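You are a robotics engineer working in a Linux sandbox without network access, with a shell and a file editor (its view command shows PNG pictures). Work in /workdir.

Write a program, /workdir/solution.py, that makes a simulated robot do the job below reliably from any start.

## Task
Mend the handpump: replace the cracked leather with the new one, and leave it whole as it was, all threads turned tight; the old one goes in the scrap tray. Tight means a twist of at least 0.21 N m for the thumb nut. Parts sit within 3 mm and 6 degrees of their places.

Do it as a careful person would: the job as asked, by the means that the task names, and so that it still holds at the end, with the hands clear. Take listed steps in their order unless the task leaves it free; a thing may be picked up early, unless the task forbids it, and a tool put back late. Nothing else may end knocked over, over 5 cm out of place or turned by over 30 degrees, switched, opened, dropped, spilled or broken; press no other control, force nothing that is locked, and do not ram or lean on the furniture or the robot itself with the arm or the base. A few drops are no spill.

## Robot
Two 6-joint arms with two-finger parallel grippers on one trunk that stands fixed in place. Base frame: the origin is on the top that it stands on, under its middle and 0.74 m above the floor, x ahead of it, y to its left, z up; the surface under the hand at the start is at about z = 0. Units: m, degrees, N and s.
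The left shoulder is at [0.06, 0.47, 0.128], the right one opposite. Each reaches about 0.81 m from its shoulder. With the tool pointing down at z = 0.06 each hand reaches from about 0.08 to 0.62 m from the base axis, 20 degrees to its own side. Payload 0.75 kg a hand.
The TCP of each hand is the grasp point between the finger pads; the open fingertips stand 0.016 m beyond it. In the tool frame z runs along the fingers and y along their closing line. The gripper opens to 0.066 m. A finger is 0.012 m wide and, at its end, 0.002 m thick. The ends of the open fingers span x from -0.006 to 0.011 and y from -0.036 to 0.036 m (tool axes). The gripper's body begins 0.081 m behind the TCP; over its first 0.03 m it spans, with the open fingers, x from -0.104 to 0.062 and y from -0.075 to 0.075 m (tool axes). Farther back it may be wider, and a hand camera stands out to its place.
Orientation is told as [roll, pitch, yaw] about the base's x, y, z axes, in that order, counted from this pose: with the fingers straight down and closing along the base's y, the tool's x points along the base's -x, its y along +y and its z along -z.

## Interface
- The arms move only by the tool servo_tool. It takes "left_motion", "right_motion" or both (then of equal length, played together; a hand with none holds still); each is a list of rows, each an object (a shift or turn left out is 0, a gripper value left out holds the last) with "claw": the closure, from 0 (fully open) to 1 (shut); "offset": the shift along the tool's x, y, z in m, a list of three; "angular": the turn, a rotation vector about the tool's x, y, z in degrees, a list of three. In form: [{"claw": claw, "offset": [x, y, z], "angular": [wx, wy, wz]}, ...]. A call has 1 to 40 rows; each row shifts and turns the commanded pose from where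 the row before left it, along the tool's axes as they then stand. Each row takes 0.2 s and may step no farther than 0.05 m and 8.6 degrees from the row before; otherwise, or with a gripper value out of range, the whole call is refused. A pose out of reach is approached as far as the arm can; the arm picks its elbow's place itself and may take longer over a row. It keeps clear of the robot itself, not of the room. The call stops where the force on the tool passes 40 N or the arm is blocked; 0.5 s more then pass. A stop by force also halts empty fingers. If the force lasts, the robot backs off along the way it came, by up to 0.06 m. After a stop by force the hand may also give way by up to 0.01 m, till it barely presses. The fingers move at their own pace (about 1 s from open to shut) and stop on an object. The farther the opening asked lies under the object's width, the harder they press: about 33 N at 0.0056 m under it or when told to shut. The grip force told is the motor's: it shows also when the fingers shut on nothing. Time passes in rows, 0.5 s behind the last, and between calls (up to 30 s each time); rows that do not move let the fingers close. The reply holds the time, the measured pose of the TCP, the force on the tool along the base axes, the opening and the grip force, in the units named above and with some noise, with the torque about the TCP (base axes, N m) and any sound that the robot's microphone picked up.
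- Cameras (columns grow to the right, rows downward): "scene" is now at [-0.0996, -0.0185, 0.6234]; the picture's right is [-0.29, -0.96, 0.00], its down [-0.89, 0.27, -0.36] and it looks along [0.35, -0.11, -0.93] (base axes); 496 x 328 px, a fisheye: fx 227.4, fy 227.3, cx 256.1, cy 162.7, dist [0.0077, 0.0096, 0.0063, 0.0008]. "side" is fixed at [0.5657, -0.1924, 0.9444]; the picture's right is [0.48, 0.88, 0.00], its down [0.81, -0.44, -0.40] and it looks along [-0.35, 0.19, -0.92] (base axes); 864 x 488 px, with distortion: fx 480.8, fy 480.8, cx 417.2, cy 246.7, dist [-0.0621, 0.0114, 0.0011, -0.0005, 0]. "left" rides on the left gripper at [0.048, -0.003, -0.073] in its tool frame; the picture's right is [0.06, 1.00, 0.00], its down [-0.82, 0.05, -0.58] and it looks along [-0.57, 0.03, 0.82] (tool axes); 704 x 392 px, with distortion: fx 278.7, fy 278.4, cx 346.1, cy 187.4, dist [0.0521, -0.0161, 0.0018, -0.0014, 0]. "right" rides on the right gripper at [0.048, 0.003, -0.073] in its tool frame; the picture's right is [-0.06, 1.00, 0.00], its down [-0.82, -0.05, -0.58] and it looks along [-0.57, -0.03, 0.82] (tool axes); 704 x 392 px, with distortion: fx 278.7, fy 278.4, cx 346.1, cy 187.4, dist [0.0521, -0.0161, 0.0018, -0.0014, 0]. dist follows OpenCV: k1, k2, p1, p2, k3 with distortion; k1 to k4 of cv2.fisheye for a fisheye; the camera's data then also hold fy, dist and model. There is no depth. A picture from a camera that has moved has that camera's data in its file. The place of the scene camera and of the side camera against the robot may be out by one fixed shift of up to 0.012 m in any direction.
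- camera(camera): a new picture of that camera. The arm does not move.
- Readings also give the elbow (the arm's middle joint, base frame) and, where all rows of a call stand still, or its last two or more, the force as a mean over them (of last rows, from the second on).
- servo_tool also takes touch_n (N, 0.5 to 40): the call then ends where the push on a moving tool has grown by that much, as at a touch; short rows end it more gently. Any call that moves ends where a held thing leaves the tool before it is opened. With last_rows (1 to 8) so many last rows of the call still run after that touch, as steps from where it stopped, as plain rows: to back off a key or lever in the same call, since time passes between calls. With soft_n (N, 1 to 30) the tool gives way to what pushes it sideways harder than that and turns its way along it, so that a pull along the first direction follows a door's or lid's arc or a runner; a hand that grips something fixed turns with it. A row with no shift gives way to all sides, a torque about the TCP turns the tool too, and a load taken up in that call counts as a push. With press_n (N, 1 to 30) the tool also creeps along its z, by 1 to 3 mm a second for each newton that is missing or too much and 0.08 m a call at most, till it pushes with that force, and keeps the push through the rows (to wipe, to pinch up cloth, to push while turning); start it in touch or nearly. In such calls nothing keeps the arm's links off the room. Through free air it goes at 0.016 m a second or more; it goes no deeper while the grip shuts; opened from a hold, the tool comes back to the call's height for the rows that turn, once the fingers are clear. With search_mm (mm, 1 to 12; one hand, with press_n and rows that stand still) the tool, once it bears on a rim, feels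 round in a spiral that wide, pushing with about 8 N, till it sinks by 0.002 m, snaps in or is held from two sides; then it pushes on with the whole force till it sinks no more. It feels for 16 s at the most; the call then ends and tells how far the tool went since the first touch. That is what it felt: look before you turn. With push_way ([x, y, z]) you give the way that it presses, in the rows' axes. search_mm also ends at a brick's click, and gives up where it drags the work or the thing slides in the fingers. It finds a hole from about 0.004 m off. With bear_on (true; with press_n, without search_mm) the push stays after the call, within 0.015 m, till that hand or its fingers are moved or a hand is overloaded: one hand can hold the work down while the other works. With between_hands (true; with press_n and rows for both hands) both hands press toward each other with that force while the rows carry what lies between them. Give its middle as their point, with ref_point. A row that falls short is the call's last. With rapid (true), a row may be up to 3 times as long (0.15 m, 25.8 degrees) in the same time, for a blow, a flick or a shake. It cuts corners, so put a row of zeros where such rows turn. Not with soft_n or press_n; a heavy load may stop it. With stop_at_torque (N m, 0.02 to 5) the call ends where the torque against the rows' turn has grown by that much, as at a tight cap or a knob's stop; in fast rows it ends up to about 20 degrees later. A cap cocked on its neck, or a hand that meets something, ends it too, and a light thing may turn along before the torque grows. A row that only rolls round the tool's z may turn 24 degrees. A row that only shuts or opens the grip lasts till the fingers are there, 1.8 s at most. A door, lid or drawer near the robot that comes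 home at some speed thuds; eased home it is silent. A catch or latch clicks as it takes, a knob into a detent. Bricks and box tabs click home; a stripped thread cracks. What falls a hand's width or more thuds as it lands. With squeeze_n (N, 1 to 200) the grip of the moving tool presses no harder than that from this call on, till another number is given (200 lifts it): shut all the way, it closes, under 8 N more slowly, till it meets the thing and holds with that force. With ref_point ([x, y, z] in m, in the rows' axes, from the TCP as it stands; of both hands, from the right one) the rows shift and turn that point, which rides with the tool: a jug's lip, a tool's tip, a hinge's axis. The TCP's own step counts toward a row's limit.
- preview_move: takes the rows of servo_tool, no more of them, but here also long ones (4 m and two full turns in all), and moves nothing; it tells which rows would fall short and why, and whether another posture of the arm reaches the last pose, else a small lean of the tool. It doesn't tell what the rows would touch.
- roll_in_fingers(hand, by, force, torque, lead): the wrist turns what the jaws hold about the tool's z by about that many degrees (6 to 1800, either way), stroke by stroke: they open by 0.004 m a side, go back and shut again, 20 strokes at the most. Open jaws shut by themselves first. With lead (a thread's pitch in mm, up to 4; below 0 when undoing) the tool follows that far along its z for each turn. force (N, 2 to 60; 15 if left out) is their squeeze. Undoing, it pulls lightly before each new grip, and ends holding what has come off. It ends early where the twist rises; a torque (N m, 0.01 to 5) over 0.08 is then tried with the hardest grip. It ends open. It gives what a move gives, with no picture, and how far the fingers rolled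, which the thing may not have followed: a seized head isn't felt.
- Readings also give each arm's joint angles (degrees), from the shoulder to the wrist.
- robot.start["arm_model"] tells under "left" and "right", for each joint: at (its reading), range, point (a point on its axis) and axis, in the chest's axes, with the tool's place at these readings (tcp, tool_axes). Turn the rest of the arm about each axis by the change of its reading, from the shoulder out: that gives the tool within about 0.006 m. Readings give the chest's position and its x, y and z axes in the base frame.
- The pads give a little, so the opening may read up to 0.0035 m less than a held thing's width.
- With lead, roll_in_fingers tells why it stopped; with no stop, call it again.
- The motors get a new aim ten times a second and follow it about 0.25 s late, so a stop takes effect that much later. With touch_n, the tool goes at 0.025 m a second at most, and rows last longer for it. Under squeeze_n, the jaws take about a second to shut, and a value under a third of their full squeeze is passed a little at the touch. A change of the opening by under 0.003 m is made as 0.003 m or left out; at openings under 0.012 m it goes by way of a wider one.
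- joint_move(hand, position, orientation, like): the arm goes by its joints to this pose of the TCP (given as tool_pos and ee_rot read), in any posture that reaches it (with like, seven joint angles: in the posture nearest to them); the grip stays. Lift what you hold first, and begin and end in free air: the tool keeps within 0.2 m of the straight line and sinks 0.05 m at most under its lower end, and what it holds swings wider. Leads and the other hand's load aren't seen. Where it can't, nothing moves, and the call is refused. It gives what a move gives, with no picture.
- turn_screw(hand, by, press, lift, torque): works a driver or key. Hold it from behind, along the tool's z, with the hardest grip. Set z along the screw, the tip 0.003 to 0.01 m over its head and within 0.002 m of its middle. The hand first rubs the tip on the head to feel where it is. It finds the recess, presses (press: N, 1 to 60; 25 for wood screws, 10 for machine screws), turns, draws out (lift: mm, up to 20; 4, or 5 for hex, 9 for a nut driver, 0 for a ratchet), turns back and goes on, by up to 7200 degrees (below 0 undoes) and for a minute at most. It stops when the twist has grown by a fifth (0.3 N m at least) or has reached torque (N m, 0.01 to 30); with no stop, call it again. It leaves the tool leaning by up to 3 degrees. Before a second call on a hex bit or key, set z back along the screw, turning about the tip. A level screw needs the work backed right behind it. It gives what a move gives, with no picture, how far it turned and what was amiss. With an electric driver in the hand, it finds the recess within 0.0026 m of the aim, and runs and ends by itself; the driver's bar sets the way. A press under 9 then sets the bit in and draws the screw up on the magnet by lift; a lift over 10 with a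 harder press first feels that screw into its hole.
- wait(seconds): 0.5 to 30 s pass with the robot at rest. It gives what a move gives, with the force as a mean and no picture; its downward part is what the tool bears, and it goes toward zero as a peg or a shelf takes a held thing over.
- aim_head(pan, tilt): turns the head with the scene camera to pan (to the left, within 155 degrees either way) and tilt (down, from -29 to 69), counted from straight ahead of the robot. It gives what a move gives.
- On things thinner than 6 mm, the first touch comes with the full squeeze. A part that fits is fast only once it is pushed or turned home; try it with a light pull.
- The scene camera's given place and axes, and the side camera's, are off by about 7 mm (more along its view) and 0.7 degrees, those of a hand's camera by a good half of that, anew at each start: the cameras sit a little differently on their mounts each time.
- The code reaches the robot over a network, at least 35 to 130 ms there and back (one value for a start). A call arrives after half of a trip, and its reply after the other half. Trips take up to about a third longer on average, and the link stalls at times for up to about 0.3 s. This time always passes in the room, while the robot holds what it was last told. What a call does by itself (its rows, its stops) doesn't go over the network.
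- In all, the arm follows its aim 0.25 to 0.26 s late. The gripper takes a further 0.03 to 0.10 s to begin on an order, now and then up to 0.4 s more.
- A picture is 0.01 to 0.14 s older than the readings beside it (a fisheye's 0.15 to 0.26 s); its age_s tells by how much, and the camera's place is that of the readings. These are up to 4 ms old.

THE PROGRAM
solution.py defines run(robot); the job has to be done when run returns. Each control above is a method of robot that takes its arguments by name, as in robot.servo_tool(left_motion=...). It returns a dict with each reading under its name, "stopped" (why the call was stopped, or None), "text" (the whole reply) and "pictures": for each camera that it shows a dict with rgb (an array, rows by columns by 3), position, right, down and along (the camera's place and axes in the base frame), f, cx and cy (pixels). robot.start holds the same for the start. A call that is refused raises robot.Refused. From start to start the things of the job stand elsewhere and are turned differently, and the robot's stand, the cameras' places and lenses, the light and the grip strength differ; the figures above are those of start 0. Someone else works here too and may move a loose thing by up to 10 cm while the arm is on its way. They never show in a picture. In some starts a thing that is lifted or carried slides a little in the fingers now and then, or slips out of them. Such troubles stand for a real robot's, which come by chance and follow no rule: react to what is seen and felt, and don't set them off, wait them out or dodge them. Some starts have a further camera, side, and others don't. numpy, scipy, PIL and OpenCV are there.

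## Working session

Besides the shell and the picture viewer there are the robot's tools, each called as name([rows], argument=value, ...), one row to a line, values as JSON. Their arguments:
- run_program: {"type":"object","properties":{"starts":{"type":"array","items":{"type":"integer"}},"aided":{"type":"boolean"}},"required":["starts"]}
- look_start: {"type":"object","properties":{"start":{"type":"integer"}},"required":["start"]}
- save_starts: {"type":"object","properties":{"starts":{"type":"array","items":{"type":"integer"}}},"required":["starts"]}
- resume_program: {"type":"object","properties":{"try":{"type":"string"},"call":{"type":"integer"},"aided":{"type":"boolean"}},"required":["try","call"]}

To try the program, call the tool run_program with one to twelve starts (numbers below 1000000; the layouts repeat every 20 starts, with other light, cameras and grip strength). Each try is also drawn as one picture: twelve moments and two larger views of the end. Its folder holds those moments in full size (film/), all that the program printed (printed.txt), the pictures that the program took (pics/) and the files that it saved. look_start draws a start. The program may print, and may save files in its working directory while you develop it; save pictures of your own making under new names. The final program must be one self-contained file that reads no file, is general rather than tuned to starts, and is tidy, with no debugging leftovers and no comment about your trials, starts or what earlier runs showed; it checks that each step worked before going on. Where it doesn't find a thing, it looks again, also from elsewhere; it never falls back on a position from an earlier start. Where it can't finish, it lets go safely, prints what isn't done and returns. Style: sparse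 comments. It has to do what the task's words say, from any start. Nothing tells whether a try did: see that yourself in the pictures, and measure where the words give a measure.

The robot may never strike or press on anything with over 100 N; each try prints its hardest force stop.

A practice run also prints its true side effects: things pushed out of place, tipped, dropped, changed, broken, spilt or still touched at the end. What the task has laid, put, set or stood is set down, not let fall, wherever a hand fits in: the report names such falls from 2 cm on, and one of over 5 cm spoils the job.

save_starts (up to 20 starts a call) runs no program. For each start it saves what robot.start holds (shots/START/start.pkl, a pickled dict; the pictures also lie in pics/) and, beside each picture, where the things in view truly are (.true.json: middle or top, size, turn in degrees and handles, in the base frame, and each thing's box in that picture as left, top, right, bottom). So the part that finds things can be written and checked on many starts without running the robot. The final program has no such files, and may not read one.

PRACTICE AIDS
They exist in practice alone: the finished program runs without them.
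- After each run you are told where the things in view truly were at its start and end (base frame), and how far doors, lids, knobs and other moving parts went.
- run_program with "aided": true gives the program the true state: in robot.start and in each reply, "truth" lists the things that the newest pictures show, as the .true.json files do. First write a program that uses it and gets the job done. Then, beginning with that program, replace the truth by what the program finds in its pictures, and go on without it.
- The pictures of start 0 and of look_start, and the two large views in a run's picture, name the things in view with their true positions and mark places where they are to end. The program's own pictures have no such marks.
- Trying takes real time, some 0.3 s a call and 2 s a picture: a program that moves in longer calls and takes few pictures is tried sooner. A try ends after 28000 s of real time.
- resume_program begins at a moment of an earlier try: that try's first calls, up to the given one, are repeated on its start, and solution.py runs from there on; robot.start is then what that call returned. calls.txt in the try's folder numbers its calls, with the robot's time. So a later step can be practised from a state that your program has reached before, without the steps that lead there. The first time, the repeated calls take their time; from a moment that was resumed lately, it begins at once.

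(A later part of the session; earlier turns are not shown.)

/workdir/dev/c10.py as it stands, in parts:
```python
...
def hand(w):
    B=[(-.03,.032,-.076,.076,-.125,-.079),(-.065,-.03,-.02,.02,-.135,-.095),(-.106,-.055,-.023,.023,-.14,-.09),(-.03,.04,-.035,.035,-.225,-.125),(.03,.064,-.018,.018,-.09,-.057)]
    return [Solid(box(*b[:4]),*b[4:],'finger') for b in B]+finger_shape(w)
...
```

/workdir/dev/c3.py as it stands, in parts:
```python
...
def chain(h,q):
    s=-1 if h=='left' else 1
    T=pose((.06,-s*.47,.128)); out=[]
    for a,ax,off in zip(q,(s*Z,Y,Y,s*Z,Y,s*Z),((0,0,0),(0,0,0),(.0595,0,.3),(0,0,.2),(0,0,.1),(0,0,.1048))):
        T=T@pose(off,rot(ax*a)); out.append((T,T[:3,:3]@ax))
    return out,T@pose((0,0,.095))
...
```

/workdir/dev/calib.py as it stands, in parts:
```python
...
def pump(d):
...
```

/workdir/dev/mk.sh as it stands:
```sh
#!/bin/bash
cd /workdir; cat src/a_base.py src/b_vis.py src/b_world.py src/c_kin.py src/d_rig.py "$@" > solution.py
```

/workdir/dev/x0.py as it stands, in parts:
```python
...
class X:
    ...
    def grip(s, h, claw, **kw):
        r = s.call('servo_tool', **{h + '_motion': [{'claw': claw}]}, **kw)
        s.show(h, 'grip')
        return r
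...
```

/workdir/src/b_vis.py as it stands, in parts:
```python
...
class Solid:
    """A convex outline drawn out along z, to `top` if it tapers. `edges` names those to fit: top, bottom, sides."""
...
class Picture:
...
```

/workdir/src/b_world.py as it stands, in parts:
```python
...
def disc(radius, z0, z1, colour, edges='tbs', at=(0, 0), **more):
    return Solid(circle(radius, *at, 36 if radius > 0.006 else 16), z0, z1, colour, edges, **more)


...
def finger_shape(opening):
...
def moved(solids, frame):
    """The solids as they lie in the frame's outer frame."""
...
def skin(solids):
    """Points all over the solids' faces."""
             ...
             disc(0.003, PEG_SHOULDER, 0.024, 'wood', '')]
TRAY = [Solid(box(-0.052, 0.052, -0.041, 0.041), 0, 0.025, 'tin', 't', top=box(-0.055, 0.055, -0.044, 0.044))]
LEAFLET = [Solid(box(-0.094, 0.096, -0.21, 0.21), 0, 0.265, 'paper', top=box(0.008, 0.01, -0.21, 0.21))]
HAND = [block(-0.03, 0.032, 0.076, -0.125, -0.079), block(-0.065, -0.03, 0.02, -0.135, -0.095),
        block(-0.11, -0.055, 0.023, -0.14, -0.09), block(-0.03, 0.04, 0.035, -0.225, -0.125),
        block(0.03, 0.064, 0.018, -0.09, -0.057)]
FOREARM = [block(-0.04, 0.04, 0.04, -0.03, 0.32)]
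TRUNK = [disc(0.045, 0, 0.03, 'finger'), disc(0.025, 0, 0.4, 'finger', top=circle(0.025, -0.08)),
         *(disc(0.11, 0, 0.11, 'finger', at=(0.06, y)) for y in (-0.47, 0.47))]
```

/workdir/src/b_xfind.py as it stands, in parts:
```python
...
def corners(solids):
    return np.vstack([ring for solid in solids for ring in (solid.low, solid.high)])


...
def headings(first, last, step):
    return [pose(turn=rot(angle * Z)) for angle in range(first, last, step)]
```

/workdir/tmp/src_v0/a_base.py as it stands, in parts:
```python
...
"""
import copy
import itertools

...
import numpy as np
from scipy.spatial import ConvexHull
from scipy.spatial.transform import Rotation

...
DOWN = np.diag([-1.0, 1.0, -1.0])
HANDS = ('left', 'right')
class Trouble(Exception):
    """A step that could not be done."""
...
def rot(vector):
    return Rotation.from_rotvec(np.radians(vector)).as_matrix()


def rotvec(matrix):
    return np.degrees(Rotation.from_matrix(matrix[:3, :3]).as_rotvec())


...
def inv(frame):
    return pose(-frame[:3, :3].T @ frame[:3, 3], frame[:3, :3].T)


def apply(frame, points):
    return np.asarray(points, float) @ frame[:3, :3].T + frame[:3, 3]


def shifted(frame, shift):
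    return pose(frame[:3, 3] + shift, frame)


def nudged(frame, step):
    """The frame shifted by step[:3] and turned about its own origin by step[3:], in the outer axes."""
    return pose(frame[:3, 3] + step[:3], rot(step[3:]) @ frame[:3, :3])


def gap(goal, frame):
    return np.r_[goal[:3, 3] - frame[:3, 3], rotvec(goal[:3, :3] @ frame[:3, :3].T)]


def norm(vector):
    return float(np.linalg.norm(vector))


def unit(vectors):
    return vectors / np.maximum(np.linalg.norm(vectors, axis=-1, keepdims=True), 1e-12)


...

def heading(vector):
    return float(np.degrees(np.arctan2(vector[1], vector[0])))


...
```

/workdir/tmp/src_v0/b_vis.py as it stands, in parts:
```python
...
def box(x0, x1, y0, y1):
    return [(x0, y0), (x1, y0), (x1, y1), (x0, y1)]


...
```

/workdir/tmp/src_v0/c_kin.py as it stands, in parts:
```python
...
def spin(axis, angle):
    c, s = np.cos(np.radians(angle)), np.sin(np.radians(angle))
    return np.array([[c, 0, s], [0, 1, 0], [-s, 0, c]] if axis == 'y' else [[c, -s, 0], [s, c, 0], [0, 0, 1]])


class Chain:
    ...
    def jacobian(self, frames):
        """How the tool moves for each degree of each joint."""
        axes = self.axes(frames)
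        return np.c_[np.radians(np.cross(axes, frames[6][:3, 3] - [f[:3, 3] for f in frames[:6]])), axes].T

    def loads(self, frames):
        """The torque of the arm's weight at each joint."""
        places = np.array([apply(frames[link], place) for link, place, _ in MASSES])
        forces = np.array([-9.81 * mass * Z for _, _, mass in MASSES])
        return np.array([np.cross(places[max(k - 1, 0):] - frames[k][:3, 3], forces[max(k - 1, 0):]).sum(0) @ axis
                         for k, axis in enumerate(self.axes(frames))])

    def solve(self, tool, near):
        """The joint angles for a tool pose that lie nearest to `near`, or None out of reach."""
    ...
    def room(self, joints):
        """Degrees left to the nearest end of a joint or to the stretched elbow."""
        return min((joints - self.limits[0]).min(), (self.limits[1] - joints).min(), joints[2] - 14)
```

```bash
cd /workdir && python3 - <<'E'
s=open('src/b_world.py').read()
s=s.replace("""TRAY = [Solid(box(-0.052, 0.052, -0.041, 0.041), 0, 0.025, 'tin', 't', top=box(-0.055, 0.055, -0.044, 0.044))]""","""TRAY = [Solid(box(-0.052, 0.052, -0.041, 0.041), 0, 0.025, 'tin', 't', top=box(-0.0547, 0.0547, -0.044, 0.044))]""")
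s=s.replace("0, 0.265, 'paper', top=box(0.008, 0.01, -0.21, 0.21))]","0, 0.275, 'paper', top=box(0.016, 0.018, -0.21, 0.21))]")
s=s.replace("*(disc(0.11, 0, 0.11, 'finger', at=(0.06, y)) for y in (-0.47, 0.47))]","*(disc(radius, 0, 0.11, 'finger', at=(x, y)) for radius, x in ((0.11, 0.06), (0.09, -0.08)) for y in (-0.47, 0.47))]")
open('src/b_world.py','w').write(s)
s=open('src/c_kin.py').read()
s=s.replace('''"""Degrees left to the nearest end of a joint or to the stretched elbow."""''','''"""Degrees left to the nearest end of a joint, to the stretched elbow or to the straight wrist."""''')
s=s.replace("joints[2] - 14)","joints[2] - 14, joints[4] - 10)")
open('src/c_kin.py','w').write(s)
s=open('src/a_base.py').read()
s=s.replace("import copy\n","import collections\nimport copy\n").replace("from scipy.spatial import ConvexHull\n","from scipy.sparse.csgraph import dijkstra\nfrom scipy.spatial import cKDTree\n")
s=s.replace('''def heading(vector):''','''def upright(frame):
    """The frame with its z set straight up by the least turn."""
    return pose(frame[:3, 3], Rotation.align_vectors([Z], [frame[:3, 2]])[0].as_matrix() @ frame[:3, :3])


def heading(vector):''')
open('src/a_base.py','w').write(s)
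E
python3 -c "
import scipy; print(scipy.__version__)
from scipy.spatial.transform import Rotation as R
print(R.align_vectors([[0,0,1]],[[.1,0,1]])[0].as_rotvec())"
cat > src/d_rig.py <<'E'


# ---------------------------------------------------------------- the robot, and where its hands truly are

FULL_OPENING = 0.066
DRAG = np.array([0.14, 0.88, 0.3, 0.12, 0.12, 0.12])  # how far a joint that has slid trails its aim
JUMP = np.array([0.12, 0.24, 0.18, 0.3, 0.3, 0.3])  # the least that a sticking joint moves
LEVERS = np.array([8.0, 8.0, 6.0, 3.5, 3.5, 0.8])  # mm at the fingers for each degree
NEUTRAL = np.array([0.0, 0, 60, 0, 90, 0])
ARM_DOUBT = np.r_[1.2, 1.0, 1.0, 2.5, 2.5, 2.5, 0.003, 0.003, 0.004, 0.3, 0.3, 0.3, 0.1, 0.1, [0.001] * 3, [0.15] * 3]
DOUBT = np.r_[0.015, 0.015, 2.0, ARM_DOUBT, ARM_DOUBT]
OFFSETS, MOUNT, SAG, REST = slice(0, 6), slice(6, 12), slice(12, 14), slice(14, 20)


class Rig:
    """Keeps a Kalman filter over the pump's place and each arm's errors, fed by the fits of the pictures.

    An arm's errors: an offset of each joint, the camera's seat on the hand, the sag of shoulder and
    elbow under load, and a rest that holds only near the present pose. Poses are in the pump's frame.
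    """

    def __init__(self, robot):
        self.robot, self.reply = robot, robot.start
        self.state, self.cover = np.zeros(len(DOUBT)), np.diag(DOUBT ** 2)
        self.arms = [Arm(self, hand, 3 + k * len(ARM_DOUBT)) for k, hand in enumerate(HANDS)]
        for arm in self.arms:
            arm.errors[SAG] = 0.03, 0.2

    def call(self, name, **arguments):
        try:
            reply = getattr(self.robot, name)(**arguments)
        except self.robot.Refused as refusal:
            raise Trouble(f'the robot refused a call ({refusal})')
        if 'left_tool_pos' in reply:
            self.reply = reply
            for arm in self.arms:
                arm.read(arm.told(reply))
        return reply

    def picture(self, camera):
        return Picture(self.call('camera', camera=camera)['pictures'][camera])

    def base(self):
        """The robot's base frame."""
        return inv(pose((*self.state[:2], 0), spin('z', self.state[2])))

    def learn(self, predict, fit_with, accept):
        """Fits the pose that predict() gives from the state, and takes the result in if it is accepted."""
        frame, slope = predict(), np.zeros((6, len(self.state)))
        for k, step in enumerate(0.01 * DOUBT):
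            self.state[k] += step
            slope[:, k] = gap(predict(), frame) / step
            self.state[k] -= step
        cover = slope @ self.cover @ slope.T
        fit = fit_with(frame, cover)
        if not accept(fit):
            return False
        gain = self.cover @ slope.T @ np.linalg.inv(cover)
        self.state += gain @ gap(fit.frame, frame)
        self.cover -= gain @ (cover - fit.cover) @ gain.T
        self.cover = (self.cover + self.cover.T) / 2
        return True


class Arm:
    def __init__(self, rig, hand, first):
        self.rig, self.hand, self.chain = rig, hand, Chain(rig.reply, hand)
        self.span = slice(first, first + len(ARM_DOUBT))
        self.seat, self.held = None, None
        self.read(self.told(rig.reply))
        self.restart()
        self.seen_at = self.joints
        self.home = self.chain.solve(pose((0.24, 0.42 * np.sign(self.chain.shoulder[1]), 0.32), DOWN), NEUTRAL)

    @property
    def errors(self):
        return self.rig.state[self.span]

    @property
    def opening(self):
        return self.rig.reply[self.hand + '_grip_width']

    @property
    def force(self):
        """The upward force on the tool."""
        return self.rig.reply[self.hand + '_wrist_force'][2]

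    def told(self, reply):
        turn = Rotation.from_euler('xyz', reply[self.hand + '_ee_rot'], degrees=True).as_matrix()
        return pose(reply[self.hand + '_tool_pos'], turn @ DOWN)

    def read(self, tool):
        near = np.delete(self.rig.reply[self.hand + '_joint angles'], 2)
        joints = self.chain.solve(tool, near)
        self.joints = near if joints is None else joints
        frames, weight = self.chain.frames(self.joints), self.held.weight if self.held else 0
        self.load = (self.chain.loads(frames) - weight * np.degrees(self.chain.jacobian(frames)[2]))[1:3]

    def bend(self):
        return self.errors[OFFSETS] + np.r_[0, self.errors[SAG] * self.load, 0, 0, 0]

    def frames(self, joints):
        """Where the links and the tool truly are at these readings."""
        frames = self.chain.frames(joints + self.bend())
        return self.rig.base() @ np.array(frames[:6] + [nudged(frames[6], self.errors[REST])])

    def tool(self):
        return self.frames(self.joints)[6]

    def mount(self):
        return nudged(self.seat, self.errors[MOUNT])

    def camera(self):
        return self.tool() @ self.mount()

    def joints_for(self, tool, near=NEUTRAL):
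        """The readings at which the tool truly is at that pose, or None."""
        bend = self.bend()
        joints = self.chain.solve(nudged(inv(self.rig.base()) @ tool, -self.errors[REST]), near + bend)
        return None if joints is None else joints - bend

    def forget(self):
        """Lets the local rest of the error fade by how far the arm went since its last picture."""
        share = np.exp(-(0.02 + norm((self.joints - self.seen_at) * LEVERS) / 80))
        rest = np.arange(self.span.start, self.span.stop)[REST]
        self.rig.state[rest] *= share
        self.rig.cover[rest] *= share
        self.rig.cover[:, rest] *= share
        self.rig.cover[rest, rest] += (1 - share ** 2) * ARM_DOUBT[REST] ** 2
        self.seen_at = self.joints

    def picture(self):
        picture = self.rig.picture(self.hand)
        if self.seat is None:
            self.seat = inv(self.told(self.rig.reply)) @ picture.told
        self.read(picture.told @ inv(self.seat))
        self.forget()
        return picture

    def send(self, aims, rest=0, **options):
        """Commands a chain of joint aims, one row each, then some still rows. Tells what stopped it, if anything."""
        tools = [self.chain.frames(joints)[6] for joints in [self.aim] + aims]
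        steps = [inv(a) @ b for a, b in zip(tools, tools[1:])] + [np.eye(4)] * rest
        rows = [{'offset': step[:3, 3].tolist(), 'angular': rotvec(step).tolist()} for step in steps]
        for first in range(0, len(rows), 40):
            reply = self.rig.call('servo_tool', **{self.hand + '_motion': rows[first:first + 40]}, **options)
            self.aim = aims[min(first + 40, len(aims)) - 1]
            stop = reply['stopped'] or ('out of reach' in reply['text'] and 'out of reach')
            if stop:
                self.restart()
            if self.held and self.opening < 0.4 * self.held.grip.width:
                thing = self.let_go()
                thing.lost = True
                raise Trouble(f'the {thing.name} slipped out of the fingers')
            if stop:
                return stop
        return None

    def restart(self):
        """After a move whose last aim is not known."""
        self.aim, self.lead = self.joints.copy(), np.zeros(6)

    def follow(self, path, rest=1, free=True):
        """Goes along joint readings, aiming each joint ahead by its sag and friction.

        In free air the lag that is left at the end tells the sag, and nothing may stop the arm.
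        """
        aims, joints, start, way = [], self.joints, self.joints, np.zeros(6)
        for point in path:
            going = np.abs(point - joints) > 0.3 * JUMP
            way, joints = np.where(going, np.sign(point - joints), way), np.where(going, point, joints)
            aims.append(joints + self.lead + way * DRAG)
        if len(path) == 1:
            aims[0] += way * np.maximum(0.3 * JUMP - way * (aims[0] - self.aim), 0)
        stop = self.send(aims, rest)
        if free:
            if stop:
                raise Trouble(f'the {self.hand} arm was stopped ({stop})')
            lag = self.aim - self.joints
            slid = (way != 0) & (np.abs(self.joints - start) > 0.5 * JUMP)
            self.lead = np.where(slid, lag - way * DRAG, np.clip(self.lead, lag - DRAG - JUMP, lag + DRAG + JUMP))
        return stop

    def move(self, goal, pace=0.01, rest=1, free=True):
        """Goes straight to a pose."""
        start, path = self.tool(), [self.joints]
        way = gap(goal, start)
        count = int(np.ceil(max(norm(way[:3]) / pace, norm(way[3:]) / 5, 1)))
        for k in range(count):
            path.append(self.joints_for(nudged(start, way * (k + 1) / count), path[-1]))
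            if path[-1] is None or self.chain.room(path[-1]) < 0:
                raise Trouble(f'the {self.hand} arm does not reach far enough')
        return self.follow(path[1:], rest, free)

    def settle(self, goal, side=0.6, height=1.5, turn=0.8, point=(0, 0, 0), tries=12):
        """Brings a point of the tool to where it is at the goal pose, within so many mm and degrees.

        Each try moves those joints whose jumps are likely to leave the least error.
        """
        if norm(gap(goal, self.tool()) / [0.004, 0.004, 0.004, 3, 3, 3]) > 1:
            self.move(goal)
        scale = 1 / np.array([side / 1000, side / 1000, height / 1000, turn, turn, turn])
        for attempt in range(tries):
            frames = self.frames(self.joints)
            frames[6] = frames[6] @ pose(point)
            miss = gap(goal @ pose(point), frames[6]) * scale
            if max(norm(miss[:2]), abs(miss[2]), norm(miss[3:])) < 1 + 0.05 * attempt:
                return
            slope, options = self.chain.jacobian(frames) * scale[:, None], []
            for chosen in np.array(list(itertools.product((0, 1), repeat=6)))[1:]:
                move = np.linalg.lstsq(slope * chosen, miss, rcond=1e-4)[0]
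                move = chosen * np.sign(move) * np.clip(np.abs(move), JUMP, 4)
                options.append((norm(miss - slope @ move) ** 2 + norm(slope * chosen * 0.4 * JUMP) ** 2, move))
            move = min(options, key=lambda option: option[0])[1]
            count = int(max(np.abs(move * LEVERS).max() / 10, np.abs(move).sum() / 5)) + 1
            self.follow([self.joints + move * (k + 1) / count for k in range(count)])

    def push(self, goal, beyond, step=0.002, give=0.003, force=25):
        """Goes straight up or down to a pose and somewhat beyond it, in short steps, until something holds it back.

        Tells how far it stays from the pose.
        """
        left = goal[2, 3] - self.tool()[2, 3]
        way = np.sign(left)
        for short in np.arange(abs(left) - step, -beyond - step, -step):
            stop = self.move(shifted(goal, -way * short * Z), step / 2, rest=2, free=False)
            left = way * (goal[2, 3] - self.tool()[2, 3])
            if stop or left - short > give or -way * self.force > force:
                break
        return left

    def relax(self):
        self.follow([self.joints], free=False)

    def twist(self, angle, pace=20, **options):
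        """Turns the last joint alone, until it stands so far clockwise."""
        way = np.eye(6)[5] * (angle * self.chain.sense - self.aim[5])
        count = int(abs(way[5]) / pace) + 1
        return self.send([self.aim + way * (k + 1) / count for k in range(count)], **options)

    def open(self, width, squeeze=200):
        claw = float(np.clip(1 - width / FULL_OPENING, 0, 1))
        if self.rig.call('servo_tool', **{self.hand + '_motion': [{'claw': claw}]}, squeeze_n=squeeze)['stopped']:
            self.restart()

    def hold(self, thing):
        thing.frame, thing.holder, thing.seated, self.held = inv(self.tool()) @ thing.frame, self, False, thing

    def let_go(self):
        thing = self.held
        thing.frame, thing.holder, self.held = thing.pose, None, None
        return thing
E
cat > src/e_space.py <<'E'


# ---------------------------------------------------------------- things, and the room between them

Grip = collections.namedtuple('Grip', 'height pad width opening squeeze')
SWEEP = np.array([9.0, 9.0, 7.0, 4.0, 4.0, 2.0])  # mm at the hand's farthest corner for each degree
FAR, BEST = 0.05, 21.0


class Thing:
    """`frame` is the thing's pose on the table or in its holder's tool; `seated` says that it sits on the pump.

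    A grip names the height at which it is held, the point of the pads that goes there, its width there,
    and the opening and squeeze to use. `tilts` are the ways it may come to lie.
    """

    def __init__(self, name, solids, grip=None, tilts=(0,), round=True, weight=0.0):
        self.name, self.grip, self.tilts, self.round, self.weight = name, grip, tilts, round, weight
        self.frame, self.holder, self.seated, self.lost = pose(), None, False, True
        self.shape(solids)

    def shape(self, solids):
        self.solids, self.points = solids, skin(solids)
        self.radius = float(np.linalg.norm(self.points[:, :2], axis=1).max())

    @property
    def pose(self):
        return self.holder.tool() @ self.frame if self.holder else self.frame

    def spins(self):
        return headings(0, 360, 15) if self.round else [pose()]

    def stances(self):
        """The poses in which it may lie on the table."""
        stances = []
        for angle in self.tilts:
            tipped = pose(turn=rot(angle * Y))
            points = apply(tipped, self.points)
            tipped = shifted(tipped, [-points[:, 0].mean() * (angle != 0), 0, -points[:, 2].min()])
            stances += [turn @ tipped for turn in (headings(0, 360, 15) if angle or not self.round else [pose()])]
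        return stances


class Hull:
    """Six-sided solids, for telling how near points come to them."""

    def __init__(self, solids):
        self.normals, self.offsets = np.vstack([s.normals for s in solids]), np.hstack([s.offsets for s in solids])
        self.corners = corners(solids)
        self.middle, self.half = (self.corners.max(0) + self.corners.min(0)) / 2, np.ptp(self.corners, axis=0) / 2 + FAR

    def distance(self, frame, points):
        local = (points - frame[:3, 3]) @ frame[:3, :3]
        local = local[(np.abs(local - self.middle) < self.half).all(1)]
        if not len(local):
            return FAR
        return min(FAR, (self.normals @ local.T - self.offsets[:, None]).reshape(-1, 6, len(local)).max(1).min())

    def lowest(self, frame):
        return (self.corners @ frame[2, :3]).min() + frame[2, 3]


def bounds(solid):
    (x0, y0, z0), (x1, y1, z1) = corners([solid]).min(0), corners([solid]).max(0)
    return Solid(box(x0, x1, y0, y1), z0, z1, 'finger')


class Space:
    """The room that an arm, with its fingers so far open and with what it holds, has among some points."""

    def __init__(self, arm, points, opening, held=None):
        self.arm, self.points = arm, points
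        self.fingers, self.hand, self.forearm = Hull(finger_shape(opening)), Hull(HAND), Hull(FOREARM)
        self.load = held and Hull(moved([bounds(solid) for solid in held.solids], held.frame))

    def clearance(self, joints, table=True):
        frames = self.arm.frames(joints)
        low = [self.fingers] + [self.load] * bool(self.load)
        return min(self.forearm.distance(frames[2], self.points), self.hand.lowest(frames[6]),
                   *(hull.distance(frames[6], self.points) for hull in low + [self.hand]),
                   *(hull.lowest(frames[6]) for hull in low if table))

    def rate(self, tool, rise):
        """How well the arm can work at a pose and straight over it, up to BEST."""
        path = []
        for height in (rise, 0, 0.008, (0.008 + rise) / 2):
            path.append(self.arm.joints_for(shifted(tool, height * Z), path[0] if path else NEUTRAL))
            if path[-1] is None or self.arm.chain.room(path[-1]) < 7:
                return -np.inf
        if self.clearance(path[1], False) < 0.001:
            return -np.inf
        clear = min(self.clearance(path[k], False) for k in (0, 2, 3))
        room = min(map(self.arm.chain.room, path[:2]))
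        return 0.3 * min(room, 30) + 600 * min(clear, 0.02) if clear > 0.004 else -np.inf

    def leg(self, start, end, least):
        """The cost of going straight in the joints, and the least clearance on the way."""
        length = norm((end - start) * SWEEP)
        clear = []
        for share in np.linspace(0, 1, int(length / 14) + 2):
            clear.append(self.clearance(start + share * (end - start)))
            if clear[-1] < least:
                return np.inf, 0.0
        return 20 + length * np.mean(1 + np.maximum((0.04 - np.array(clear)) / 0.008, 0) ** 2), min(clear)

    def route(self, goal):
        """Legs (joints at the end, least clearance) from where the arm is to the goal's joints."""
        arm = self.arm
        nodes = [arm.joints, goal]
        for joints in nodes + [(arm.joints + goal) / 2]:
            frames = arm.frames(joints)
            inward = unit((frames[0] - frames[6])[:3, 3] * [1, 1, 0])
            for way, far in itertools.product((Z, -frames[6][:3, 2], Z + inward, 0.3 * Z + X, 0.3 * Z - X), (0.04, 0.09, 0.16)):
                via = arm.joints_for(shifted(frames[6], far * unit(way)), joints)
                if via is not None and arm.chain.room(via) > 5 and self.clearance(via) > 0.012 \
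                        and min(norm((via - node) * SWEEP) for node in nodes) > 25:
                    nodes.append(via)
        ends = min(self.clearance(nodes[0]), self.clearance(goal))
        nodes, least, known = np.array(nodes), min(0.008, ends - 0.002), {}
        costs = 40 + 1.6 * np.linalg.norm((nodes[:, None] - nodes) * SWEEP, axis=-1)
        while True:
            total, before = dijkstra(costs, indices=1, return_predecessors=True)
            if not np.isfinite(total[0]):
                raise Trouble(f'the {arm.hand} arm finds no clear way')
            path = [0]
            while path[-1] != 1:
                path.append(before[path[-1]])
            legs = list(zip(path, path[1:]))
            if all(leg in known for leg in legs):
                return [(nodes[b], known[a, b]) for a, b in legs]
            a, b = next(leg for leg in legs if leg not in known)
            costs[a, b], known[a, b] = self.leg(nodes[a], nodes[b], least)
            costs[b, a], known[b, a] = costs[a, b], known[a, b]
E
```

```text
1.16.1
[ 0.         -0.09966865  0.        ]
```

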